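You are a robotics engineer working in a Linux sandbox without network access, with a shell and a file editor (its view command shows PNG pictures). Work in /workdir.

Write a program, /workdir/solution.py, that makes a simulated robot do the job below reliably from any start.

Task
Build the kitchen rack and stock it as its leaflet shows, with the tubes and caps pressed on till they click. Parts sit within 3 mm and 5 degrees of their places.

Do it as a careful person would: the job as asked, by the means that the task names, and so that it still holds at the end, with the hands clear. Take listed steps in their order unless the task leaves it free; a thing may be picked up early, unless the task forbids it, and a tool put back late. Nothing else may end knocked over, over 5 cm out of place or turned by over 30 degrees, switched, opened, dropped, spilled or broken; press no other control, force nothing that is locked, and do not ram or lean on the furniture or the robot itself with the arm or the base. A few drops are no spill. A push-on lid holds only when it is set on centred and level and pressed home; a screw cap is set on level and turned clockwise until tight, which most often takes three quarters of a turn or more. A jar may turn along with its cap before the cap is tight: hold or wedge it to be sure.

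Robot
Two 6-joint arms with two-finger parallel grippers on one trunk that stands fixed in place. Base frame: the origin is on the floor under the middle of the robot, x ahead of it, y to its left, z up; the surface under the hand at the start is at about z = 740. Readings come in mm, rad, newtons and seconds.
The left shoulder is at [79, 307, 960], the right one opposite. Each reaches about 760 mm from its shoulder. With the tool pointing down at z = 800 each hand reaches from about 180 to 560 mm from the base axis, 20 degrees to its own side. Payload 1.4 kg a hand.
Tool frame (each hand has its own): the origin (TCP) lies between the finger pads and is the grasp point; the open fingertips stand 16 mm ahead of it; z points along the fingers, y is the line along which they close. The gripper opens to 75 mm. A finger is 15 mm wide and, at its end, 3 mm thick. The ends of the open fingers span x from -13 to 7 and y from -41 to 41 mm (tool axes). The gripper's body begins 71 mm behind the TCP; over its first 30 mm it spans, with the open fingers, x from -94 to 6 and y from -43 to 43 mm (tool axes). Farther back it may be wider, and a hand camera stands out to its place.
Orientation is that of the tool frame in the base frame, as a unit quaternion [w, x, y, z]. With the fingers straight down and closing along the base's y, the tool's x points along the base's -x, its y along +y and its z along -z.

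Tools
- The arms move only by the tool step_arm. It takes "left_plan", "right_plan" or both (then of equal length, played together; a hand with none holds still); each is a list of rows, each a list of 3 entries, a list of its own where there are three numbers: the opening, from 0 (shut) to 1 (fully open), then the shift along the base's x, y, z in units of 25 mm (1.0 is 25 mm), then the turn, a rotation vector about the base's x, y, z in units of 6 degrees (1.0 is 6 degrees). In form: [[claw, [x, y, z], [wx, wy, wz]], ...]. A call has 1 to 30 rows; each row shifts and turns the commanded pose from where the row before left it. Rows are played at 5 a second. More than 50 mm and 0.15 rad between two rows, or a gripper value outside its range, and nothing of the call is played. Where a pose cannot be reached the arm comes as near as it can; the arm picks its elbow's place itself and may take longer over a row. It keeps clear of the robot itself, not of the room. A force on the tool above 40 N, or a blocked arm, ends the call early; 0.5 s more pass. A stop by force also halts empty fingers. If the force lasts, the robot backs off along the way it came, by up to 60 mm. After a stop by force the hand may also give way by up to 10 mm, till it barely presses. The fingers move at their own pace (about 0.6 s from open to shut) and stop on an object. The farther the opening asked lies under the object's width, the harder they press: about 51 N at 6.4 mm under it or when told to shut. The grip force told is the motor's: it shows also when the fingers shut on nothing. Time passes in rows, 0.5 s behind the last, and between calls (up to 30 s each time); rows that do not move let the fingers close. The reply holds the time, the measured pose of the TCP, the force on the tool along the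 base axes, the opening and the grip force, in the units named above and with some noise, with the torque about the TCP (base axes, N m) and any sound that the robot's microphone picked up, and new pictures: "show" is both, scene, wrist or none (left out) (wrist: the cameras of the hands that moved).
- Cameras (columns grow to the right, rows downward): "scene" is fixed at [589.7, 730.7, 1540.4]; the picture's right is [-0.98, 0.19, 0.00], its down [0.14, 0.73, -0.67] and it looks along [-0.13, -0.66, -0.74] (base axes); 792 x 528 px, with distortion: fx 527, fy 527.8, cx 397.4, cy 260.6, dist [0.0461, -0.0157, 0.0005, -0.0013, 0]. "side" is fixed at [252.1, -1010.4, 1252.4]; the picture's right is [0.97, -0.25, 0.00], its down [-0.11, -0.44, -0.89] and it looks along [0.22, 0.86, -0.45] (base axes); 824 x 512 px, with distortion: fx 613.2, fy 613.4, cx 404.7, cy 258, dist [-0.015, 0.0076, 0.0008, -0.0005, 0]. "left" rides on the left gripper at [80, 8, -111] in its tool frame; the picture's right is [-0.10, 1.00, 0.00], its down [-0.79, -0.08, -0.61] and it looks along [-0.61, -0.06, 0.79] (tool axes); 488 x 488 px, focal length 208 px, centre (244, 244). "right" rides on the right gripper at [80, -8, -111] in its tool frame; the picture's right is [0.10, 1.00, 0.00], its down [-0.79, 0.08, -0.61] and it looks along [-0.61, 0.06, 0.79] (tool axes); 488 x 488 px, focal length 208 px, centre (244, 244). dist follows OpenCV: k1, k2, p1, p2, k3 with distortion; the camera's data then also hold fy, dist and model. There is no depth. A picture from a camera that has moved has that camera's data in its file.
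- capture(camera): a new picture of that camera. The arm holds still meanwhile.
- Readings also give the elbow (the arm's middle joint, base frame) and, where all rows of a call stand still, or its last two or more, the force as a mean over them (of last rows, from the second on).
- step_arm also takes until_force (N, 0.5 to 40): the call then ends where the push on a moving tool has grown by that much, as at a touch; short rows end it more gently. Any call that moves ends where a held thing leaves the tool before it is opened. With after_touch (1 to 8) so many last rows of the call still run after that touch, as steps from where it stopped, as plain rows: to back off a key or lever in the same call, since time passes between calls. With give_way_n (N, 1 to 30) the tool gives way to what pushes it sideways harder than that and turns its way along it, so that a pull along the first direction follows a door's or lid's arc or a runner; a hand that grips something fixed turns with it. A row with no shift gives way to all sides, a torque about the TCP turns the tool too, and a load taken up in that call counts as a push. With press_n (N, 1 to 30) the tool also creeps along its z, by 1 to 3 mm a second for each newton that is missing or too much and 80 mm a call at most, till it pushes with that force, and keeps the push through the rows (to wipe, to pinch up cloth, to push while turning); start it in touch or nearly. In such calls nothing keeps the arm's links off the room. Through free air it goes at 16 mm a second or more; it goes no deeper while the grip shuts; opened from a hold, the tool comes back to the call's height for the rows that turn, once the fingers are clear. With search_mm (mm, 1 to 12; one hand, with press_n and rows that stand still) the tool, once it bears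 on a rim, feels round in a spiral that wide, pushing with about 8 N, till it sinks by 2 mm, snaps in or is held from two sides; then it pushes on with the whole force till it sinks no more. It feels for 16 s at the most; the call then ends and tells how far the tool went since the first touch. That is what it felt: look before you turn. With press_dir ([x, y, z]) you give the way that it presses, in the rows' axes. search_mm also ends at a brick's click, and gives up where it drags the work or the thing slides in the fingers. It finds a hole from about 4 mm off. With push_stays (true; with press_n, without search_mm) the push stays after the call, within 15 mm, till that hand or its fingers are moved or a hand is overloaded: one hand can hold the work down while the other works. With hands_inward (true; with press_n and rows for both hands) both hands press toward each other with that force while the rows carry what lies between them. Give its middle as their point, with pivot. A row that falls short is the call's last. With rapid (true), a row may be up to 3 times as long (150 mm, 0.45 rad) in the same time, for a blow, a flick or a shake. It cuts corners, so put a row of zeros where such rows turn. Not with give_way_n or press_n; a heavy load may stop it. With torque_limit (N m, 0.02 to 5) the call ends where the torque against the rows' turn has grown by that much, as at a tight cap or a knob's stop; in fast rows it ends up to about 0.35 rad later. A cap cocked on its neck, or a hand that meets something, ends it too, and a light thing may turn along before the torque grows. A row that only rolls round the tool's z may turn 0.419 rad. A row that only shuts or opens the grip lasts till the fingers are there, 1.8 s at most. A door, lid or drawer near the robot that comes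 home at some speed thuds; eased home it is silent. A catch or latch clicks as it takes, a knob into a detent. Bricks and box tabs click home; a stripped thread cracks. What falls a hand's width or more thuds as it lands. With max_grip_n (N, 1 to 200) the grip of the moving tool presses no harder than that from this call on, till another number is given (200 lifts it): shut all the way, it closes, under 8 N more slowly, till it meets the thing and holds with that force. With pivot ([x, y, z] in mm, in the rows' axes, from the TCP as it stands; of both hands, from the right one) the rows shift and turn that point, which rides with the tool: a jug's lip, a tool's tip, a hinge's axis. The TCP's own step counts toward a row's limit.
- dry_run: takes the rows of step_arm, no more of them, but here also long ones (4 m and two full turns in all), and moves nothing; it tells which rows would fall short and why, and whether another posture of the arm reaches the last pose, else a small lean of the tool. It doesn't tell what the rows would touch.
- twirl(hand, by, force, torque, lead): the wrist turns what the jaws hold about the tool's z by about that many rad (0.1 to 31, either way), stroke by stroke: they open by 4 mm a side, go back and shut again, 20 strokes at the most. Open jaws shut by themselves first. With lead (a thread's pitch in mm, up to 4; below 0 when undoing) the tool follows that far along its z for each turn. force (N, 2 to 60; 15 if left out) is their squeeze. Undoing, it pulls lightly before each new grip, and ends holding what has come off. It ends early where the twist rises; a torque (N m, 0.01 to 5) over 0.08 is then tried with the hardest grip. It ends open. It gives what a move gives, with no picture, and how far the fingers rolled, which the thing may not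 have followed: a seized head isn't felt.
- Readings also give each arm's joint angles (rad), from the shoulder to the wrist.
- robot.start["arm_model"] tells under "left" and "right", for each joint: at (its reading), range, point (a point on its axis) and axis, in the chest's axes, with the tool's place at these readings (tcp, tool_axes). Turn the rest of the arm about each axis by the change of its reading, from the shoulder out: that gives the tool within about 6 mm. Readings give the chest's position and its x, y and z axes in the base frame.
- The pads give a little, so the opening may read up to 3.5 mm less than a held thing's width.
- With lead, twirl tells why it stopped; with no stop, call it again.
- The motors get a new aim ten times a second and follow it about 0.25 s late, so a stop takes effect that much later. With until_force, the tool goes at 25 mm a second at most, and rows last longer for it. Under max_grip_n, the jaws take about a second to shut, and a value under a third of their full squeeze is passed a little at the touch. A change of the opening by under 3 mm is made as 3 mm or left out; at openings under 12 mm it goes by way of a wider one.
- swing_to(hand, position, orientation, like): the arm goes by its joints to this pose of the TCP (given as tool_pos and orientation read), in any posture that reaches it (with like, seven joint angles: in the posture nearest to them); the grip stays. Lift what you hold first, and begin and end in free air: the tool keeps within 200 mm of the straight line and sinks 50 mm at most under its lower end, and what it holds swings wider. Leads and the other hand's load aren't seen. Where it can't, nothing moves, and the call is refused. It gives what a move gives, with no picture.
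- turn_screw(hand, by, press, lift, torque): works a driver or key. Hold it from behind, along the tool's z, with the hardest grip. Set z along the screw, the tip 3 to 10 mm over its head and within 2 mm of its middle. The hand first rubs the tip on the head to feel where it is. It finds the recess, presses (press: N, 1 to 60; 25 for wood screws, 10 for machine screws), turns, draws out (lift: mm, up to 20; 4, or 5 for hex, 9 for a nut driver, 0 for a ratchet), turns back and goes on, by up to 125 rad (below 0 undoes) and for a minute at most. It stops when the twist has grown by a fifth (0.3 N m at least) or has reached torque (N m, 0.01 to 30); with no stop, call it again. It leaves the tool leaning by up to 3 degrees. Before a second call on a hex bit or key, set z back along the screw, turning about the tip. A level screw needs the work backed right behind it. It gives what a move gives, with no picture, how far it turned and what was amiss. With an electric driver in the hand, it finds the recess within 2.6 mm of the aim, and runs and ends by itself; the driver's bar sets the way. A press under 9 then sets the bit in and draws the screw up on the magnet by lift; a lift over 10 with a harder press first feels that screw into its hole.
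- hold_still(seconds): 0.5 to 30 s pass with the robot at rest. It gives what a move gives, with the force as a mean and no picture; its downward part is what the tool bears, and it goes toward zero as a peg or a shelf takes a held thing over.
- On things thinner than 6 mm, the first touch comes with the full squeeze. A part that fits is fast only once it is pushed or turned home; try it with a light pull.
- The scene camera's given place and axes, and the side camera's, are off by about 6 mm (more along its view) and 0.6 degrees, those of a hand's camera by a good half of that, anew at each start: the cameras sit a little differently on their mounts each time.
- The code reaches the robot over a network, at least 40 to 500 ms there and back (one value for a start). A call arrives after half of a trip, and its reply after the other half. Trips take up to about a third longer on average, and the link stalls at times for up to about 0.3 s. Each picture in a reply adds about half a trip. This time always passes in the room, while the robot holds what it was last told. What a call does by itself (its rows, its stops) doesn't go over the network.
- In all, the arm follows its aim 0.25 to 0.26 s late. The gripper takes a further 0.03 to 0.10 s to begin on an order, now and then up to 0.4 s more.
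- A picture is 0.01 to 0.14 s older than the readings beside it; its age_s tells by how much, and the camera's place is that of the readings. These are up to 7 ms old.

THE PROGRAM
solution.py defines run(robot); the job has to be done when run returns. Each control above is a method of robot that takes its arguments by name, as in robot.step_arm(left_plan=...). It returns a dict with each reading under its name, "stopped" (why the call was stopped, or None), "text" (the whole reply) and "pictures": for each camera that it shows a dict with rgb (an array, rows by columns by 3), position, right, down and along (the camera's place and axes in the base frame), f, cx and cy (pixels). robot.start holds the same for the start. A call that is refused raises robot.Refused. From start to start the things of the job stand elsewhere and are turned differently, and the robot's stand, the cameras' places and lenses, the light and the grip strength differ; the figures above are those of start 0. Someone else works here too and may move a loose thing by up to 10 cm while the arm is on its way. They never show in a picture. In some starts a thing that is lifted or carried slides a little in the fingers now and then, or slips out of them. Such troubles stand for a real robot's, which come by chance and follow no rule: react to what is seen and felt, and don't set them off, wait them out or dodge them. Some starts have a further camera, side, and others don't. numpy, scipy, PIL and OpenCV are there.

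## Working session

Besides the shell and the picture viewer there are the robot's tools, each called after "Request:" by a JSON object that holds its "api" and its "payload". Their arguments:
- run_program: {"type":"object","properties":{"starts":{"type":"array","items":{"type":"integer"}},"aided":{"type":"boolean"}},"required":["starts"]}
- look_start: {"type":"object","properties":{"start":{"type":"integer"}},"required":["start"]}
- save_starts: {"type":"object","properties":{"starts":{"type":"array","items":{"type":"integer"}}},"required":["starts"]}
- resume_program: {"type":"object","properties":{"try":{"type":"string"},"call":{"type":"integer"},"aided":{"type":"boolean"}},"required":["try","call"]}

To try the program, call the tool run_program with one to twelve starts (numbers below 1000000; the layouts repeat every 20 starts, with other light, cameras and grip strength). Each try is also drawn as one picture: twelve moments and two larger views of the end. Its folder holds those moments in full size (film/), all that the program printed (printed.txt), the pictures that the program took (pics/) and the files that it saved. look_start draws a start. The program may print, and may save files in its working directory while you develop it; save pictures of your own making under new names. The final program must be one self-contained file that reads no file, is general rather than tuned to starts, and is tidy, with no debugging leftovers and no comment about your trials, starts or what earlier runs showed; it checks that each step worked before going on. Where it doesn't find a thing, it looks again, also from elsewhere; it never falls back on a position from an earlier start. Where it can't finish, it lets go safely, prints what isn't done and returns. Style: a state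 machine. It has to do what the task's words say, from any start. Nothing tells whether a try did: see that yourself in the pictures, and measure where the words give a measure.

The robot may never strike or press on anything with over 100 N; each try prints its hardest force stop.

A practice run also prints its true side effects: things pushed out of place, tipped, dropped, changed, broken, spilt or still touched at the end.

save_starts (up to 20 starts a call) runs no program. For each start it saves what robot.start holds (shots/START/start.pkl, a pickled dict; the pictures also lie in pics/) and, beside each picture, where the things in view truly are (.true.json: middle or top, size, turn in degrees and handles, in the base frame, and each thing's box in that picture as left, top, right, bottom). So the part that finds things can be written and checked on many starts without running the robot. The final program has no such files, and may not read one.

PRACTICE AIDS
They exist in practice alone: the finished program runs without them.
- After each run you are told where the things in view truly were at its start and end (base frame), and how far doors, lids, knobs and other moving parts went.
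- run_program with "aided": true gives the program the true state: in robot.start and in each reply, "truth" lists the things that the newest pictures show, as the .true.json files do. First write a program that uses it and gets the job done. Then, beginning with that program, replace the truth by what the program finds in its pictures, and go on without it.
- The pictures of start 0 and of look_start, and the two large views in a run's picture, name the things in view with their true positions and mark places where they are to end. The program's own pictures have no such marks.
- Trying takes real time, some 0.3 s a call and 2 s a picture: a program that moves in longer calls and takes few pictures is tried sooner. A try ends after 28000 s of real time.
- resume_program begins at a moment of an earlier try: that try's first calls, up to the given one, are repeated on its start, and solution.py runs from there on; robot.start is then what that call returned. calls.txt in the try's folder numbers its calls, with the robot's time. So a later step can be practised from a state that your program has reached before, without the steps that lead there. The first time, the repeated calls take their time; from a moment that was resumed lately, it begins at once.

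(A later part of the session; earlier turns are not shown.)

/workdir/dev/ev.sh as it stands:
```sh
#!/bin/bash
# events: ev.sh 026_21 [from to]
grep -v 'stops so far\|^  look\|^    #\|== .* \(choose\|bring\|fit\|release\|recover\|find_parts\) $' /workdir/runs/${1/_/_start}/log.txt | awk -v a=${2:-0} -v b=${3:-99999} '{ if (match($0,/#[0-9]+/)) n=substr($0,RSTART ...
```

Request:
{"api": "run_program", "payload": {"starts": [173,174,175,177,178,179,190,191], "aided": true}}

```text
start 173: the program ran to its end; ended at 1523 s after 900 calls; force stops 0; side effects: none; picture: runs/053_start173/film.png
truly, at the start (base frame, mm): rack base middle [560.0, 78.0, 757.0], turned -93.0 degrees; rack shelf middle [717.0, 480.0, 762.0], turned 139.0 degrees; rack shelf middle [760.0, -280.0, 762.0], turned 82.0 degrees; food bag box middle [497.0, 425.0, 765.0], turned -106.0 degrees; glove box middle [496.0, -190.0, 758.0], turned -89.0 degrees; baking paper box middle [699.0, 141.0, 760.0], turned -94.0 degrees; long tube middle [462.0, 246.0, 751.0], turned 106.0 degrees; short tube middle [338.0, 216.0, 751.0], turned -89.0 degrees; corner cap middle [688.0, -24.0, 750.0], turned -7.0 degrees; long tube middle [384.0, 102.0, 751.0], turned 81.0 degrees; short tube middle [633.0, -118.0, 751.0], turned 17.0 degrees; corner cap middle [716.0, 305.0, 750.0], turned 8.0 degrees; long tube middle [262.0, 323.0, 751.0], turned 106.0 degrees; short tube middle [333.0, -111.0, 751.0], turned 134.0 degrees; corner cap middle [372.0, -44.0, 750.0], turned 66.0 degrees; long tube middle [565.0, 282.0, 751.0], turned -67.0 degrees
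truly, at the end (base frame, mm): rack base middle [341.0, -137.0, 757.0], turned -88.0 degrees; rack shelf middle [340.0, -137.0, 856.0], turned 92.0 degrees; rack shelf middle [340.0, -137.0, 934.0], turned 92.0 degrees; food bag box middle [340.0, -137.0, 772.0], turned 92.0 degrees; glove box middle [341.0, -137.0, 868.0], turned -88.0 degrees; baking paper box middle [340.0, -137.0, 948.0], turned -88.0 degrees; long tube middle [400.0, -231.0, 804.0], turned -104.0 degrees; short tube middle [281.0, -43.0, 894.0], turned 56.0 degrees; corner cap middle [399.0, -231.0, 953.0], turned -37.0 degrees; long tube middle [281.0, -44.0, 804.0], turned 55.0 degrees; short tube middle [288.0, -235.0, 894.0], turned -73.0 degrees; corner cap middle [287.0, -235.0, 953.0], turned -87.0 degrees; long tube middle [288.0, -235.0, 804.0], turned 56.0 degrees; short tube middle [400.0, -231.0, 894.0], turned -106.0 degrees; corner cap middle [393.0, -39.0, 953.0], turned 64.0 degrees; long tube middle [393.0, -39.0, 804.0], turned 81.0 degrees
release: the blue box is off its place
fit: the short tube does not go home
The rack is built and stocked.
END t 1522.5 calls 900 cpu 127

start 174: the program ran to its end; ended at 1393 s after 735 calls; force stops 0; side effects: none; picture: runs/053_start174/film.png
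truly, at the start (base frame, mm): rack base middle [551.0, -40.0, 757.0], turned -90.0 degrees; rack shelf middle [656.0, 301.0, 762.0], turned -90.0 degrees; rack shelf middle [623.0, -365.0, 762.0], turned -96.0 degrees; food bag box middle [352.0, 428.0, 765.0], turned -6.0 degrees; glove box middle [398.0, -142.0, 758.0], turned 72.0 degrees; baking paper box middle [712.0, -98.0, 760.0], turned -87.0 degrees; long tube middle [289.0, 230.0, 751.0], turned 146.0 degrees; short tube middle [629.0, -195.0, 751.0], turned -179.0 degrees; corner cap middle [448.0, 120.0, 750.0], turned 93.0 degrees; long tube middle [383.0, 12.0, 751.0], turned -119.0 degrees; short tube middle [466.0, -362.0, 751.0], turned 103.0 degrees; corner cap middle [422.0, 277.0, 750.0], turned -103.0 degrees; long tube middle [416.0, 191.0, 751.0], turned 148.0 degrees; short tube middle [466.0, -282.0, 751.0], turned 136.0 degrees; corner cap middle [716.0, 86.0, 750.0], turned -67.0 degrees; long tube middle [530.0, 201.0, 751.0], turned 174.0 degrees
truly, at the end (base frame, mm): rack base middle [361.0, -71.0, 757.0], turned -99.0 degrees; rack shelf middle [360.0, -71.0, 856.0], turned -99.0 degrees; rack shelf middle [360.0, -71.0, 934.0], turned -99.0 degrees; food bag box middle [360.0, -70.0, 772.0], turned -99.0 degrees; glove box middle [361.0, -71.0, 868.0], turned 81.0 degrees; baking paper box middle [362.0, -71.0, 948.0], turned -100.0 degrees; long tube middle [431.0, 16.0, 804.0], turned 70.0 degrees; short tube middle [320.0, 32.0, 894.0], turned -79.0 degrees; corner cap middle [401.0, -175.0, 953.0], turned 128.0 degrees; long tube middle [401.0, -174.0, 804.0], turned -115.0 degrees; short tube middle [431.0, 15.0, 894.0], turned -63.0 degrees; corner cap middle [320.0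, 33.0, 953.0], turned 140.0 degrees; long tube middle [320.0, 33.0, 804.0], turned -63.0 degrees; short tube middle [290.0, -157.0, 894.0], turned -64.0 degrees; corner cap middle [290.0, -157.0, 953.0], turned -168.0 degrees; long tube middle [290.0, -157.0, 804.0], turned 45.0 degrees
The rack is built and stocked.
END t 1393.0 calls 735 cpu 112

start 175: the program ran to its end; ended at 1598 s after 867 calls; force stops 0; side effects: none; picture: runs/053_start175/film.png
truly, at the start (base frame, mm): rack base middle [551.0, -40.0, 757.0], turned -90.0 degrees; rack shelf middle [686.0, 338.0, 762.0], turned -70.0 degrees; rack shelf middle [788.0, -370.0, 762.0], turned 8.0 degrees; food bag box middle [435.0, 382.0, 765.0], turned 48.0 degrees; glove box middle [523.0, -231.0, 758.0], turned 15.0 degrees; baking paper box middle [691.0, -95.0, 760.0], turned -92.0 degrees; long tube middle [484.0, 190.0, 751.0], turned 150.0 degrees; short tube middle [261.0, -142.0, 751.0], turned -51.0 degrees; corner cap middle [558.0, 115.0, 750.0], turned -165.0 degrees; long tube middle [237.0, 97.0, 751.0], turned 21.0 degrees; short tube middle [404.0, -119.0, 751.0], turned 15.0 degrees; corner cap middle [281.0, -55.0, 750.0], turned 106.0 degrees; long tube middle [335.0, 31.0, 751.0], turned 167.0 degrees; short tube middle [399.0, -350.0, 751.0], turned 104.0 degrees; corner cap middle [453.0, 115.0, 750.0], turned -143.0 degrees; long tube middle [402.0, 122.0, 751.0], turned 5.0 degrees
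truly, at the end (base frame, mm): rack base middle [402.0, -78.0, 757.0], turned -92.0 degrees; rack shelf middle [402.0, -77.0, 856.0], turned -93.0 degrees; rack shelf middle [402.0, -77.0, 934.0], turned 87.0 degrees; food bag box middle [402.0, -77.0, 772.0], turned -92.0 degrees; glove box middle [402.0, -77.0, 868.0], turned 87.0 degrees; baking paper box middle [401.0, -76.0, 948.0], turned -92.0 degrees; long tube middle [462.0, 16.0, 804.0], turned 71.0 degrees; short tube middle [342.0, -171.0, 894.0], turned -106.0 degrees; corner cap middle [342.0, -170.0, 953.0], turned -177.0 degrees; long tube middle [342.0, -171.0, 804.0], turned 48.0 degrees; short tube middle [462.0, 16.0, 894.0], turned -94.0 degrees; corner cap middle [462.0, 17.0, 953.0], turned -47.0 degrees; long tube middle [454.0, -176.0, 804.0], turned -76.0 degrees; short tube middle [454.0, -176.0, 894.0], turned 135.0 degrees; corner cap middle [350.0, 22.0, 953.0], turned -109.0 degrees; long tube middle [350.0, 21.0, 804.0], turned 95.0 degrees
take: things have moved around the cap
The rack is built and stocked.
END t 1598.1 calls 867 cpu 146

start 177: the program ran to its end; ended at 1562 s after 876 calls; force stops 0; side effects: none; picture: runs/053_start177/film.png
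truly, at the start (base frame, mm): rack base middle [571.0, 113.0, 757.0], turned -89.0 degrees; rack shelf middle [695.0, 497.0, 762.0], turned 6.0 degrees; rack shelf middle [715.0, -203.0, 762.0], turned -113.0 degrees; food bag box middle [493.0, 371.0, 765.0], turned -94.0 degrees; glove box middle [534.0, -246.0, 758.0], turned 90.0 degrees; baking paper box middle [700.0, 109.0, 760.0], turned -88.0 degrees; long tube middle [419.0, 216.0, 751.0], turned -60.0 degrees; short tube middle [293.0, -284.0, 751.0], turned -93.0 degrees; corner cap middle [276.0, 287.0, 750.0], turned 120.0 degrees; long tube middle [282.0, 387.0, 751.0], turned -157.0 degrees; short tube middle [372.0, -96.0, 751.0], turned 101.0 degrees; corner cap middle [596.0, 329.0, 750.0], turned 134.0 degrees; long tube middle [503.0, 539.0, 751.0], turned -81.0 degrees; short tube middle [369.0, -229.0, 751.0], turned -139.0 degrees; corner cap middle [361.0, 238.0, 750.0], turned -98.0 degrees; long tube middle [329.0, 462.0, 751.0], turned 72.0 degrees
truly, at the end (base frame, mm): rack base middle [366.0, 99.0, 757.0], turned -3.0 degrees; rack shelf middle [367.0, 99.0, 856.0], turned -3.0 degrees; rack shelf middle [367.0, 99.0, 934.0], turned -3.0 degrees; food bag box middle [365.0, 100.0, 772.0], turned 175.0 degrees; glove box middle [366.0, 99.0, 868.0], turned -3.0 degrees; baking paper box middle [368.0, 99.0, 948.0], turned -3.0 degrees; long tube middle [459.0, 37.0, 804.0], turned 68.0 degrees; short tube middle [274.0, 160.0, 894.0], turned -52.0 degrees; corner cap middle [466.0, 150.0, 953.0], turned 136.0 degrees; long tube middle [267.0, 49.0, 804.0], turned 58.0 degrees; short tube middle [465.0, 150.0, 894.0], turned 81.0 degrees; corner cap middle [274.0, 160.0,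 953.0], turned -179.0 degrees; long tube middle [274.0, 160.0, 804.0], turned 83.0 degrees; short tube middle [459.0, 38.0, 894.0], turned -74.0 degrees; corner cap middle [268.0, 48.0, 953.0], turned -119.0 degrees; long tube middle [466.0, 149.0, 804.0], turned 81.0 degrees
take: no free way for the left arm
The rack is built and stocked.
END t 1562.1 calls 876 cpu 152

start 178: the program ran to its end; ended at 2347 s after 531 calls; force stops 0; side effects: rack long0 on the floor; picture: runs/053_start178/film.png
truly, at the start (base frame, mm): rack base middle [561.0, -42.0, 757.0], turned -90.0 degrees; rack shelf middle [660.0, 286.0, 762.0], turned -94.0 degrees; rack shelf middle [689.0, -443.0, 762.0], turned 10.0 degrees; food bag box middle [477.0, 369.0, 765.0], turned 102.0 degrees; glove box middle [429.0, -295.0, 758.0], turned -107.0 degrees; baking paper box middle [693.0, -25.0, 760.0], turned -89.0 degrees; long tube middle [264.0, 52.0, 751.0], turned -62.0 degrees; short tube middle [405.0, -68.0, 751.0], turned -76.0 degrees; corner cap middle [596.0, 129.0, 750.0], turned -40.0 degrees; long tube middle [323.0, 125.0, 751.0], turned 112.0 degrees; short tube middle [532.0, -196.0, 751.0], turned 90.0 degrees; corner cap middle [408.0, 130.0, 750.0], turned -150.0 degrees; long tube middle [489.0, 176.0, 751.0], turned 138.0 degrees; short tube middle [419.0, -490.0, 751.0], turned 34.0 degrees; corner cap middle [442.0, -151.0, 750.0], turned -131.0 degrees; long tube middle [340.0, 252.0, 751.0], turned 155.0 degrees
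truly, at the end (base frame, mm): rack base middle [380.0, -44.0, 757.0], turned -170.0 degrees; rack shelf middle [660.0, 286.0, 762.0], turned -94.0 degrees; rack shelf middle [689.0, -443.0, 762.0], turned 10.0 degrees; food bag box middle [477.0, 369.0, 765.0], turned 102.0 degrees; glove box middle [429.0, -295.0, 758.0], turned -107.0 degrees; baking paper box middle [589.0, -28.0, 760.0], turned -84.0 degrees; long tube middle [279.0, -479.0, 11.0], turned -52.0 degrees; short tube middle [295.0, -424.0, 751.0], turned -118.0 degrees; corner cap middle [596.0, 129.0, 750.0], turned -40.0 degrees; long tube middle [484.0, -82.0, 804.0], turned 81.0 degrees; short tube middle [532.0, -196.0, 751.0], turned 90.0 degrees; corner cap middle [408.0, 130.0, 750.0], turned -150.0 degrees; long tube middle [295.0, -116.0, 804.0], turned 47.0 degrees; short tube middle [419.0, -490.0, 751.0], turned 34.0 degrees; corner cap middle [442.0, -151.0, 750.0], turned -131.0 degrees; long tube middle [464.0, 28.0, 804.0], turned -131.0 degrees
bring: the long tube slipped out
choose: not found: long tube
choose: not found: long tube
choose: not found: long tube
choose: not found: long tube
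Not done: 1 x long tube, 1 x blue box, 1 x beige shelf, 4 x short tube, 1 x pink box, 1 x orange shelf, 4 x cap, 1 x yellow box
END t 2347.2 calls 531 cpu 897

start 179: the program ran to its end; ended at 1314 s after 733 calls; force stops 0; side effects: none; picture: runs/053_start179/film.png
truly, at the start (base frame, mm): rack base middle [550.0, 193.0, 757.0], turned -85.0 degrees; rack shelf middle [657.0, 463.0, 762.0], turned -88.0 degrees; rack shelf middle [711.0, -222.0, 762.0], turned -157.0 degrees; food bag box middle [521.0, 464.0, 765.0], turned -88.0 degrees; glove box middle [501.0, -206.0, 758.0], turned 68.0 degrees; baking paper box middle [709.0, 182.0, 760.0], turned -87.0 degrees; long tube middle [375.0, 156.0, 751.0], turned 14.0 degrees; short tube middle [410.0, -14.0, 751.0], turned 120.0 degrees; corner cap middle [438.0, 324.0, 750.0], turned -92.0 degrees; long tube middle [279.0, 521.0, 751.0], turned -129.0 degrees; short tube middle [376.0, -127.0, 751.0], turned -61.0 degrees; corner cap middle [432.0, 420.0, 750.0], turned -169.0 degrees; long tube middle [382.0, 275.0, 751.0], turned -153.0 degrees; short tube middle [356.0, -307.0, 751.0], turned 64.0 degrees; corner cap middle [421.0, 494.0, 750.0], turned 49.0 degrees; long tube middle [292.0, 306.0, 751.0], turned -49.0 degrees
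truly, at the end (base frame, mm): rack base middle [367.0, 14.0, 757.0], turned 1.0 degrees; rack shelf middle [367.0, 14.0, 856.0], turned -179.0 degrees; rack shelf middle [367.0, 15.0, 934.0], turned 1.0 degrees; food bag box middle [367.0, 14.0, 772.0], turned -180.0 degrees; glove box middle [367.0, 13.0, 868.0], turned 1.0 degrees; baking paper box middle [367.0, 15.0, 948.0], turned 1.0 degrees; long tube middle [270.0, 69.0, 804.0], turned 76.0 degrees; short tube middle [462.0, 72.0, 894.0], turned -58.0 degrees; corner cap middle [462.0, 72.0, 953.0], turned -149.0 degrees; long tube middle [462.0, 71.0, 804.0], turned -145.0 degrees; short tube middle [463.0, -40.0, 894.0], turned -72.0 degrees; corner cap middle [463.0, -40.0, 953.0], turned -171.0 degrees; long tube middle [463.0, -41.0, 804.0], turned -155.0 degrees; short tube middle [271.0, -43.0, 894.0], turned -47.0 degrees; corner cap middle [271.0, -43.0, 953.0], turned -63.0 degrees; long tube middle [271.0, -43.0, 804.0], turned 49.0 degrees
take: things have moved around the cap
The rack is built and stocked.
END t 1314.3 calls 733 cpu 120

start 190: the program ran to its end; ended at 1381 s after 783 calls; force stops 5, the hardest at 41 N; side effects: none; picture: runs/053_start190/film.png
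truly, at the start (base frame, mm): rack base middle [534.0, 130.0, 757.0], turned -89.0 degrees; rack shelf middle [660.0, 418.0, 762.0], turned -92.0 degrees; rack shelf middle [745.0, -266.0, 762.0], turned 82.0 degrees; food bag box middle [510.0, 507.0, 765.0], turned -72.0 degrees; glove box middle [261.0, -85.0, 758.0], turned -71.0 degrees; baking paper box middle [691.0, 110.0, 760.0], turned -77.0 degrees; long tube middle [406.0, 180.0, 751.0], turned 15.0 degrees; short tube middle [590.0, -61.0, 751.0], turned -145.0 degrees; corner cap middle [360.0, 65.0, 750.0], turned -151.0 degrees; long tube middle [378.0, 388.0, 751.0], turned 126.0 degrees; short tube middle [480.0, -299.0, 751.0], turned 83.0 degrees; corner cap middle [334.0, 197.0, 750.0], turned 101.0 degrees; long tube middle [380.0, 532.0, 751.0], turned 61.0 degrees; short tube middle [446.0, -36.0, 751.0], turned -109.0 degrees; corner cap middle [672.0, 248.0, 750.0], turned 111.0 degrees; long tube middle [479.0, 320.0, 751.0], turned -31.0 degrees
truly, at the end (base frame, mm): rack base middle [405.0, -97.0, 757.0], turned -91.0 degrees; rack shelf middle [404.0, -97.0, 856.0], turned 89.0 degrees; rack shelf middle [404.0, -96.0, 934.0], turned 89.0 degrees; food bag box middle [406.0, -97.0, 772.0], turned 89.0 degrees; glove box middle [405.0, -96.0, 868.0], turned 90.0 degrees; baking paper box middle [406.0, -96.0, 948.0], turned -91.0 degrees; long tube middle [462.0, -2.0, 804.0], turned 77.0 degrees; short tube middle [462.0, -1.0, 894.0], turned 77.0 degrees; corner cap middle [347.0, -192.0, 953.0], turned 177.0 degrees; long tube middle [347.0, -192.0, 804.0], turned 54.0 degrees; short tube middle [347.0, -192.0, 894.0], turned 137.0 degrees; corner cap middle [459.0, -193.0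, 954.0], turned 52.0 degrees; long tube middle [459.0, -194.0, 804.0], turned 77.0 degrees; short tube middle [350.0, 0.0, 894.0], turned -51.0 degrees; corner cap middle [350.0, 0.0, 953.0], turned 40.0 degrees; long tube middle [350.0, 0.0, 804.0], turned 66.0 degrees
take: the yellow box is out of reach
release: the yellow box is off its place
The rack is built and stocked.
END t 1381.0 calls 783 cpu 147

start 191: the program ran to its end; ended at 1573 s after 832 calls; force stops 0; side effects: none; picture: runs/053_start191/film.png
truly, at the start (base frame, mm): rack base middle [551.0, 110.0, 757.0], turned -90.0 degrees; rack shelf middle [734.0, 478.0, 762.0], turned -160.0 degrees; rack shelf middle [767.0, -222.0, 762.0], turned -172.0 degrees; food bag box middle [480.0, 400.0, 765.0], turned 157.0 degrees; glove box middle [595.0, -183.0, 758.0], turned -90.0 degrees; baking paper box middle [684.0, 74.0, 760.0], turned -89.0 degrees; long tube middle [401.0, 234.0, 751.0], turned 117.0 degrees; short tube middle [493.0, -213.0, 751.0], turned -57.0 degrees; corner cap middle [509.0, -70.0, 750.0], turned -20.0 degrees; long tube middle [299.0, 61.0, 751.0], turned 123.0 degrees; short tube middle [419.0, 81.0, 751.0], turned -116.0 degrees; corner cap middle [526.0, 262.0, 750.0], turned 68.0 degrees; long tube middle [568.0, 543.0, 751.0], turned 2.0 degrees; short tube middle [330.0, -117.0, 751.0], turned 172.0 degrees; corner cap middle [402.0, 12.0, 750.0], turned 146.0 degrees; long tube middle [338.0, 565.0, 751.0], turned 7.0 degrees
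truly, at the end (base frame, mm): rack base middle [349.0, -137.0, 757.0], turned -90.0 degrees; rack shelf middle [349.0, -137.0, 856.0], turned 90.0 degrees; rack shelf middle [349.0, -137.0, 934.0], turned -91.0 degrees; food bag box middle [349.0, -136.0, 772.0], turned 90.0 degrees; glove box middle [349.0, -137.0, 868.0], turned -90.0 degrees; baking paper box middle [349.0, -137.0, 948.0], turned -91.0 degrees; long tube middle [293.0, -41.0, 804.0], turned 66.0 degrees; short tube middle [404.0, -234.0, 894.0], turned -90.0 degrees; corner cap middle [406.0, -41.0, 953.0], turned -84.0 degrees; long tube middle [405.0, -233.0, 804.0], turned 51.0 degrees; short tube middle [406.0, -42.0, 894.0], turned 65.0 degrees; corner cap middle [294.0, -40.0, 953.0], turned -43.0 degrees; long tube middle [293.0, -233.0, 804.0], turned 50.0 degrees; short tube middle [294.0, -41.0, 894.0], turned -95.0 degrees; corner cap middle [292.0, -232.0, 953.0], turned 140.0 degrees; long tube middle [405.0, -41.0, 804.0], turned 59.0 degrees
take: the long tube slipped out
The rack is built and stocked.
END t 1573.0 calls 832 cpu 129
```

```bash
cd /workdir/dev; ./ev.sh 053_178 | cut -c1-220 | head -120
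```

```text
#0 look_around 
#19 short tube right cost 3 from [403 -67 750] to [296 -424 750] table grip 9 open 40/40 sl 76 174
#40 base right cost 0 from [561 -39 743] to [380 -40 743] table grip 20 open 20/20 sl 44 58
#59 tow yellow box left [693 -20 739] way [-80 -2 0] z [0, -0, -0]
#69 tow yellow box left [621 -23 739] way [-29 -3 0] z [0, -0, -0]
#78 long tube left cost -4 from [337 255 750] to [466 32 803] base grip 0 open 40/40 sl 161 44
#119 long tube left cost -2 from [488 180 751] to [295 -115 803] base grip 15 open 40/40 sl 120 74
#150 long tube left cost -0 from [264 52 750] to [274 -4 803] base grip 14 open 55/40 sl 54 116
 ?? #163 stopped in row 5 (left hand): the held thing left the tool; the commanded pose is now the measured one
 !! #163 stopped in row 5 (left hand): the held thing left the tool; the commanded pose is now the measured one 
bring: the long tube slipped out
 !! #164 thud
#249 long tube left cost 0 from [323 127 751] to [486 -81 803] base grip 0 open 40/40 sl 23 75
choose: not found: long tube
choose: not found: long tube
choose: not found: long tube
choose: not found: long tube
#528 give_up 
Not done: 1 x long tube, 1 x blue box, 1 x beige shelf, 4 x short tube, 1 x pink box, 1 x orange shelf, 4 x cap, 1 x yellow box
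END t 2347 calls 531 cpu 897
```

```bash
cd /workdir; wc -l src/*; df -h . | tail -1; ls runs | tail -20
```

```text
   163 src/p1_geometry.py
   248 src/p2_shapes.py
   335 src/p3_vision.py
   189 src/p3z_finding.py
    99 src/p4_arm.py
   109 src/p5_space.py
   201 src/p6_cell.py
   338 src/p6z_scout.py
   178 src/p7_plan.py
   343 src/p7z_planner.py
   325 src/p8_skills.py
   134 src/p9_job.py
  2662 total
/dev/vda        252G   37G   45G  46% /
051_start162
051_start163
051_start165
051_start166
052_start162
052_start163
052_start165
052_start167
052_start168
052_start169
052_start170
052_start172
053_start173
053_start174
053_start175
053_start177
053_start178
053_start179
053_start190
053_start191
```

```bash
cd /workdir; cat src/p9_job.py src/p8_skills.py
```

```text
# ---------------------------------------------------------------- the state machine

MOST_TROUBLES, MOST_MOVES = 30, 70


class Job:
    """Each state is a method that does its work, checks it and returns the next state."""

    def __init__(self, robot):
        self.robot, self.cell, self.plan = robot, None, None
        self.move, self.unfound = None, set()
        self.overviews = self.troubles = self.moves = self.checks = 0

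    def run(self):
        state = self.look_around
        while state is not None:
            state = self.step(state)

    def step(self, state):
        try:
            return state()
        except (Trouble, self.robot.Refused) as trouble:
            print(f"{state.__name__}: {trouble}")
            self.troubles += 1
            return self.recover if self.troubles < MOST_TROUBLES else self.give_up

    def look_around(self):
        self.cell = Handler(self.robot)
        self.plan, self.overviews = Planner(self.cell), self.overviews + 1
        agreed = self.cell.overview(self.cell.arms[1 - self.overviews % 2])
        return self.find_parts if agreed or self.overviews > 2 else self.look_around

    def find_parts(self):
        self.cell.survey()
        self.cell.map_table()
        self.unfound = set(self.cell.lacking())
        return self.choose

    def choose(self):
        self.plan.uncover()
        step = self.plan.next_step()
        if step is None:
            return self.check
        if not self.unfound.issuperset(self.cell.lacking()):
            return self.find_parts
        if "base" in self.unfound or all(p.kind != step[0] for p in self.plan.stock):
            self.troubles += MOST_TROUBLES // 4
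            raise Trouble("not found: " + ", ".join(sorted(self.unfound)))
        self.move, self.moves = self.plan.next_move(), self.moves + 1
        if self.moves > MOST_MOVES:
            return self.give_up
        if self.move is None:
            for part in self.plan.stock:
                if part.kind == step[0]:
                    part.sightings = 1
                    part.loosen(lying_doubt(part.kind, part.pose, 10, 8))
            self.troubles += 2
            raise Trouble(f"no way to bring a {step[0]}")
        return self.tow if isinstance(self.move, Tow) else self.take

    def tow(self):
        self.cell.drag(self.move)
        self.plan.note_failure(self.move)
        self.move = None
        return self.choose

    def take(self):
        self.cell.take(self.move)
        return self.bring

    def bring(self):
        self.cell.bring(self.move)
        return self.fit

    def fit(self):
        cell, move = self.cell, self.move
        pressed = move.tray is not None and clicks(move.part.kind)
        aims = (0,) if move.tray is None else AIMS if pressed else (0, 0, 0, 0)
        for attempt, beyond in enumerate(aims):
            move = move._replace(beyond=beyond)
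            if attempt:
                cell.line_up(move)
            if cell.press_on(move) if pressed else cell.lower(move, 1.0 + 0.1 * attempt ** 2):
                return self.release
        raise Trouble(f"the {move.part.kind} does not go home")

    def release(self):
        move = self.move
        self.cell.release(move)
        if move.tray is not None and not self.cell.in_place(move, self.plan.failures[move.part.kind, tuple(move.place)]):
            move.part.put(move.part.pose, spread(4, 3, 0.5, 2))
            raise Trouble(f"the {move.part.kind} is off its place")
        self.move = None
        return self.choose

    def recover(self):
        cell = self.cell
        if self.move is not None:
            self.plan.note_failure(self.move)
            self.move = None
        for arm in cell.arms:
            cell.free_hand(arm)
        if cell.bumped:
            cell.find_rack()
        return self.find_parts

    def check(self):
        self.plan.shifted, self.checks = self.cell.shifted_boxes(), self.checks + 1
        return self.choose if self.plan.shifted and self.checks < 3 else self.finish

    def finish(self):
        for arm in self.cell.arms:
            self.cell.park(arm)
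        self.report()

    def give_up(self):
        cell = self.cell
        for arm in cell.arms:
            with contextlib.suppress(Trouble, cell.robot.Refused):
                cell.free_hand(arm)
            with contextlib.suppress(Trouble, cell.robot.Refused):
                if arm.held is not None:
                    cell.set_down(arm)
                cell.park(arm)
        self.report()

    def report(self):
        undone = [f"{len(left)} x {kind}" for kind, _, places in STEPS if (left := self.plan.open_places(kind, places))]
        undone += [f"the {box.kind} is off its place" for box in self.plan.shifted]
        print("Not done: " + ", ".join(undone) if undone else "The rack is built and stocked.")


def run(robot):
    Job(robot).run()
# ---------------------------------------------------------------- handling the parts

BETWEEN_PADS = np.array([1, 0, 1, 0, 1, 0])
IN_HAND = np.array([1.0, 0.25, 1.0, 0.4 * DEG, 1.0 * DEG, 0.4 * DEG])
SLIDE = np.array([4.0, 0.2, 4.0, 0.5 * DEG, 5 * DEG, 0.5 * DEG])
SLIDES = [Slip(0.35 * SLIDE, 0.05), Slip(SLIDE, 0.1), *(Slip(SLIDE, 0.14, turn) for turn in (14, -14, 28, -28))]
LONG_SLIDES = [Slip(SLIDE * (2.5, 1, 2.5, 1, 1, 1), 0.2)]
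MOST_SLIDE, MOST_SAG = 16 * DEG, 12.0
MOST_SHIFT, MOST_TURN = 3.0, 5 * DEG
RACK_SLIPS = [Slip(spread(8, 0, 0, 5), 0.25)]
BOX_GRIP, FULL_GRIP = 14, 200
PRESS_FORCES = (9, 16, 21, 26, 30, 34, 38, 42, 46, 52, 58)


class Handler(Scout):
    """Takes, carries, fits and tows parts, and checks each time that it worked."""

    def __init__(self, robot):
        super().__init__(robot)
        self.way_back = None

    def confirm(self, arm, part):
        """Looks whether a part and its neighbours still lie where they did, and measures them; grazing views are left out."""
        picture, kind, before = self.look(arm), part.kind, part.place
        near = [p for p in self.loose if norm(p.place - part.place) < p.shape.radius + part.shape.radius + 90
                and (p is part or unit(picture.camera.place - p.middle)[2] > 0.3)]
        seen = {p: self.review(picture, p) for p in sorted(near, key=lambda p: (p.shape.shiny, -p.shape.radius))}
        if seen[part] is False or not set(seen) <= set(self.parts) or part.kind != kind or norm(part.place - before) > 18:
            raise Trouble(f"things have moved around the {kind}")
        return seen[part]

    def holds(self, arm):
        width = GRIPS[arm.held.kind].width
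        return max(width - 4.5, 1.0) < arm.opening < width + 3.5

    def grasp(self, move, tool):
        """Brings the open hand to a pose at the part and shuts it; the pads centre the part between them."""
        arm, part, grip = move.arm, move.part, GRIPS[move.part.kind].poses[move.grip]
        self.approach(arm, tool)
        self.settle(arm, tool)
        gentle = family(part.kind) == "box"
        self.play(arm, claw=0, hold=7 if gentle else 3, max_grip_n=BOX_GRIP if gentle else FULL_GRIP)
        doubt = adjoint(inverse(arm.pose)) @ (part.jacobian() - arm.jacobian())
        self.belief.replace(part.at, adjoint(grip) @ (doubt * BETWEEN_PADS[:, None]))
        part.local, part.parent = nudge(twist_of(inverse(arm.pose) @ tool) * BETWEEN_PADS) @ inverse(grip), arm
        part.loosen(IN_HAND, grip)
        arm.held = part
        if not self.holds(arm):
            raise Trouble(f"the grip on the {part.kind} failed")

    def take(self, move):
        """Grips a part and lifts it."""
        arm, part, grip = move.arm, move.part, GRIPS[move.part.kind].poses[move.grip]
        self.park(self.other(arm))
        self.travel(arm, moved(part.pose @ move.hold, Z * HOVER), move.opening)
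        part.loosen(lying_doubt(part.kind, part.pose, 3, 3))
        seen = self.confirm(arm, part)
        if arm.joints(moved(part.pose @ move.hold, np.outer((0, 22), Z)))[1].min() < LEAST_SLACK - 2:
            raise Trouble(f"the {part.kind} is out of reach")
        self.approach(arm, moved(part.pose @ move.hold, Z * 22))
        if not (self.confirm(arm, part) or seen):
            part.sightings = 1
            raise Trouble(f"the {part.kind} can't be made out")
        self.way_back = move._replace(rest=part.pose, turn=frame(), release=move.opening, tray=None)
        self.grasp(move, part.pose @ move.hold)
        self.approach(arm, moved(arm.pose, Z * HOVER), step=10)
        self.watch(move, [])
        if (part.local @ grip)[2, 3] > MOST_SAG:
            raise Trouble(f"the {part.kind} has slid to the fingertips")

    def watch(self, move, marks):
        """Measures the held part, which may have slid, and the things that it is guided by."""
        arm, part, grip = move.arm, move.part, GRIPS[move.part.kind].poses[move.grip]
        picture = self.look(arm)
        if not self.holds(arm):
            raise Trouble(f"the {part.kind} slipped out")
        self.measure(picture, part, SLIDES + LONG_SLIDES * (not part.shape.small), grip @ shift(z=FINGERTIP / 2))
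        if norm(twist_of(part.local @ grip)[3:]) > MOST_SLIDE:
            raise Trouble(f"the {part.kind} has turned in the fingers")
        return [self.measure(picture, mark, RACK_SLIPS * (mark is move.tray)) for mark in marks]

    def marks(self, move):
        """The parts of the rack that show where a move is to end."""
        if move.tray is None:
            return []
        below = [] if move.tray.parent is None else [move.tray.parent]
        return [move.tray] + below + [p for p in self.carried_by(move.tray) if p is not move.part]

    def over(self, move, height):
        """The tool's pose with the held part this far above its goal, and as far beyond it, seen from the camera, as the move asks."""
        goal = move.goal if move.tray is None else move.tray.pose @ shift(*move.place)
        tool = goal @ move.turn @ inverse(move.part.local)
        across = unit(np.cross(tool[:3, 1], Z))
        return moved(tool, Z * height - move.beyond * across * np.sign(across @ tool[:3, :3] @ move.arm.camera.local[:3, 3]))

    def miss(self, move):
        """The way from its goal to the held part."""
        return (move.part.pose - self.over(move, 0) @ move.part.local)[:3, 3]

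    def bring(self, move):
        """Carries the held part to just above its goal, and lines it up there by sight."""
        self.travel(move.arm, self.over(move, HOVER))
        self.watch(move, self.marks(move))
        if move.tray is not None:
            self.line_up(move)

    def line_up(self, move):
        """Always comes from above, in short steps, since the hand strays whenever its joints turn round."""
        arm, low = move.arm, 6 if family(move.part.kind) == "box" else 16
        for _ in range(3):
            seen = []
            for steps in (16, 10), (6, 3):
                for above in steps:
                    self.approach(arm, self.over(move, low + above))
                seen += self.watch(move, self.marks(move))
            if not any(seen):
                self.bumped = True
                raise Trouble("the rack is not where it stood")
            if norm(self.miss(move)[:2]) < 2.5:
                break
        for above in np.linspace(1.5, 0, 5):
            self.approach(arm, self.over(move, low + above), hold=2)
            if norm(self.miss(move)[:2]) < 0.8:
                break

    def slide_in(self, move, heights, guided=-np.inf):
        """Lowers the held part by short steps till it meets something, and tells how high it then is.

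        Each step is aimed anew, but from the height at which a peg or tube guides it."""
        arm, free = move.arm, move.arm.force[2]
        for height in heights:
            left = self.miss(move)[2]
            if left > height + 1.5 or height > 10:
                self.approach(arm, self.over(move, height) if left > guided else moved(arm.pose, Z * (height - left)), hold=2)
            borne = arm.force[2] - free
            if self.miss(move)[2] > height + (1.5 if borne > 9 else 6) or (move.tray is None and height < 2 and borne > 4.5):
                break
        return self.miss(move)[2]

    def pushing(self, arm, command, point, force):
        """The command that adds a downward force at a point of the tool."""
        return link_frames(arm.side, bearing_down(arm.side, joints_for(arm.side, command)[0], point, force))[-1]

    def ease_off(self, arm, command):
        """Goes back from a push on the rack, which may have shifted a little."""
        self.play(arm, blend(arm.command, command, 3), hold=2)
        self.rack.loosen(spread(1.5, 0.1, 0.02, 0.7))

    def bear_down(self, move):
        """Presses the held part harder and harder, till it clicks, the arm can do no more or the rack slides."""
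        arm, light = move.arm, move.arm.command
        pushes = [self.pushing(arm, light, move.part.local[:3, 3], force) for force in PRESS_FORCES]
        while pushes and not self.reaches(arm, pushes):
            pushes.pop()
        for force, push in zip(PRESS_FORCES, pushes):
            if self.clicked() or norm((push - arm.reading)[:3, 3]) > MOST_LEAD:
                break
            stopped = self.play(arm, blend(arm.command, push, 2), hold=2)["stopped"]
            if stopped or (self.miss(move)[2] < 0 and norm(self.miss(move)) > 6 + 0.7 * force):
                self.bumped = True
                break
        self.ease_off(arm, light)

    def regrip(self, move):
        """Lets go of a part that is on its peg, so that it rights itself, and grips it anew."""
        arm, part = move.arm, move.part
        self.play(arm, [arm.reading], hold=2)
        self.play(arm, claw=move.release, hold=3)
        picture = self.look(arm)
        arm.held = None
        part.put(shift(*move.place) @ shift(z=1) @ move.turn, spread(0.5, 1.5, 1, 0.01), move.tray)
        for thing in self.marks(move) + [part]:
            self.measure(picture, thing, RACK_SLIPS * (thing is move.tray))
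        part.put(part.pose, spread(1, 1, 1, 0.01))
        self.grasp(move, part.pose @ GRIPS[part.kind].poses[move.grip])

    def press_on(self, move):
        """Slides a tube or cap over its peg and presses it home; False if it has missed the peg.

        One that jams on its peg or does not click sits askew in the fingers."""
        self.sounds.clear()
        left = self.slide_in(move, (14, 12, 9, 5, 2), 11)
        if left > 7:
            self.ease_off(move.arm, move.arm.reading)
            return False
        if left > 5:
            self.regrip(move)
        for _ in range(3):
            self.bear_down(move)
            if self.clicked():
                break
            self.regrip(move)
        if not (self.clicked() or self.is_fast(move)):
            raise Trouble(f"the {move.part.kind} does not click")
        if self.miss(move)[2] > 3:
            self.approach(move.arm, self.over(move, 0), hold=1)
        return True

    def is_fast(self, move):
        """Tries a part that gave no click with a short pull; if it is fast all the same, its tray rises with it."""
        arm, tray = move.arm, move.tray
        for _ in range(3):
            if self.miss(move)[2] < 7:
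                self.approach(arm, moved(arm.pose, Z * (9 - self.miss(move)[2])), hold=2)
        picture = self.look(arm)
        self.measure(picture, move.part)
        rise = self.miss(move)[2]
        with self.belief.on_trial():
            tray.local = tray.local @ shift(z=rise)
            tray.loosen(spread(2, 1.5, 1.5, 1), shift(*move.place))
            fit = Fit(picture, tray, self.screens(tray))
            fit.accept()
            return fit.quality > 0.35 and self.miss(move)[2] < 0.42 * rise

    def clicked(self):
        return "snap" in "".join(self.sounds)

    def lower(self, move, tolerance=np.inf):
        """Lowers a tray or a box, or a small part that goes on the table, till it rests; a box is not pressed, or it would slide."""
        if move.tray is None:
            self.approach(move.arm, self.over(move, 13))
            self.settle(move.arm, self.over(move, 13), 2.0)
            return self.slide_in(move, (8, 4, 1, -1)) < 8
        if family(move.part.kind) == "shelf":
            return self.slide_in(move, (13, 11, 8, 4, -1, -1), 9) < 5
        return self.slide_in(move, (4, 2, 0.5, 1.5)) < 5 and norm(self.miss(move)[:2]) < tolerance

    def release(self, move):
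        """Lets go of the part at its goal, draws back and looks whether it is there."""
        arm, part = move.arm, move.part
        self.play(arm, claw=move.release, hold=3, max_grip_n=FULL_GRIP)
        arm.held = None
        if move.tray is None:
            part.put(move.rest, lying_doubt(part.kind, move.rest, 4, 3))
        else:
            doubt = {"box": spread(2, 0.2, 0.05, 1.5), "shelf": spread(0.7, 2, 1, 0.4)}.get(family(part.kind), spread(0.3, 0.7, 0.4, 0.01))
            part.put(shift(*move.place) @ move.turn, doubt, move.tray)
        self.approach(arm, moved(arm.pose, Z * HOVER))
        picture = self.look(arm)
        if move.tray is None:
            self.review(picture, part)
        for thing in self.marks(move) + [part] * (move.tray is not None):
            self.measure(picture, thing, RACK_SLIPS * (thing is move.tray))

    def in_place(self, move, failures):
        """Whether a part that was let go on the rack sits well within what the task allows; a box's first tries are judged harder."""
        miss = twist_of(inverse(shift(*move.place) @ move.turn) @ move.part.local)
        tolerance = min(1.45 + 0.2 * failures, 2.0) if family(move.part.kind) == "box" else 2.0
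        return clicks(move.part.kind) or (norm(miss[:2]) < tolerance and abs(miss[2]) < 3 and norm(miss[3:]) < 3 * DEG)

    def shifted_boxes(self):
        """Measures the boxes under the shelves anew, from the side; returns those that have to be seated again.

        Such views are coarse, so only a clear miss counts; a box that is near the limit is then seated along with it."""
        misses = {p: [] for p in self.parts if p.kind in ("blue box", "pink box")}
        for azimuth, arm in itertools.product((55, 90, 25, 125), sorted(self.arms, key=self.idle)):
            if all(len(found) > 2 or min(found, default=1) < 0.75 for found in misses.values()):
                break
            with contextlib.suppress(Trouble):
                picture = self.view(arm, self.rack.place + Z * 90, 340, aimed(-arm.side * azimuth * DEG, 60 * DEG)[:3, 2])
                for part in self.whole(self.rack):
                    if family(part.kind) != "box":
                        self.measure(picture, part, RACK_SLIPS * (part is self.rack))
                for box, found in misses.items():
                    box.put(box.local, spread(6, 0.2, 0.05, 6), box.parent)
                    if self.measure(picture, box):
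                        found.append(max(norm(box.local[:2, 3]) / MOST_SHIFT, abs(np.arcsin(box.local[1, 0])) / MOST_TURN))
        misses = {box: np.median(found) for box, found in misses.items() if len(found) > 1 and min(found) > 0.75}
        return {box for box, miss in misses.items() if miss > 0.9 and max(misses.values()) > 1.25}

    def set_down(self, arm):
        """Lowers what a hand holds right where it is, and lets go."""
        lowest = apply(arm.held.pose, arm.held.shape.corners)[:, 2].min()
        self.glide(arm, moved(arm.pose, Z * (TABLE_Z - lowest)), step=6, until_force=12)
        self.play(arm, claw=arm.opening + 16, hold=3)
        arm.held = None
        self.glide(arm, moved(arm.pose, Z * HOVER))

    def free_hand(self, arm):
        """Draws a hand up and away after a trouble; what it holds goes back to where it lay."""
        self.play(arm, hold=2)
        if arm.held is not None and not self.holds(arm):
            self.lose(arm.held)
            arm.held = None
            self.play(arm, claw=max(self.way_back.release, arm.opening + 10), hold=3, max_grip_n=FULL_GRIP)
        arm.command = arm.reading
        for _ in range(4):
            places, radii = arm.balls(arm.q, arm.opening, arm.load)
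            if self.space(arm).gaps(places, radii).min() > 5 and (places[:, 2] - radii).min() > TRAVEL_FLOOR:
                break
            self.glide(arm, moved(arm.pose, Z * 35))
        if arm.held is not None:
            self.put_back(self.way_back)

    def put_back(self, move):
        """Sets the held part down where it lay, with the hand turned as it was then, however the part has slid."""
        held = move.rest @ move.hold @ move.part.local
        lay, hangs = (apply(pose, move.part.shape.corners)[:, 2].min() for pose in (move.rest, held))
        move = move._replace(goal=moved(held, Z * max(lay - hangs, 0)))
        self.travel(move.arm, self.over(move, HOVER))
        self.lower(move)
        self.release(move)

    def drag(self, tow):
        """Sets the shut fingers behind an edge of a part, slides it along and looks how far it came."""
        arm, part = tow.arm, tow.part
        self.park(self.other(arm))
        self.travel(arm, moved(part.pose @ tow.hook, Z * 30), 0)
        part.loosen(lying_doubt(part.kind, part.pose, 3, 3))
        self.confirm(arm, part)
        self.approach(arm, moved(part.pose @ tow.hook, Z * 10))
        self.confirm(arm, part)
        self.approach(arm, part.pose @ tow.hook, hold=1)
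        start, count = arm.command, int(norm(tow.way) / 6) + 1
        way = tow.way + unit(tow.way) * 6
        rows = [self.pushing(arm, moved(start, way * k / count), FINGERTIP_POINT, 2) for k in range(count + 1)]
        if self.play(arm, rows, hold=1)["stopped"]:
            self.glide(arm, moved(arm.pose, Z * HOVER))
        else:
            self.play(arm, [moved(start, way - unit(way) * 4 + Z * up) for up in (5, 20, HOVER)])
        found = self.relocate(self.look(arm), part, part, [*tow.swept[::-2], part.pose], lying_doubt(part.kind, part.pose, 10, 6))
        if self.carried_by(part):
            self.find_rack()
        else:
            part.sightings = 1 + found
```

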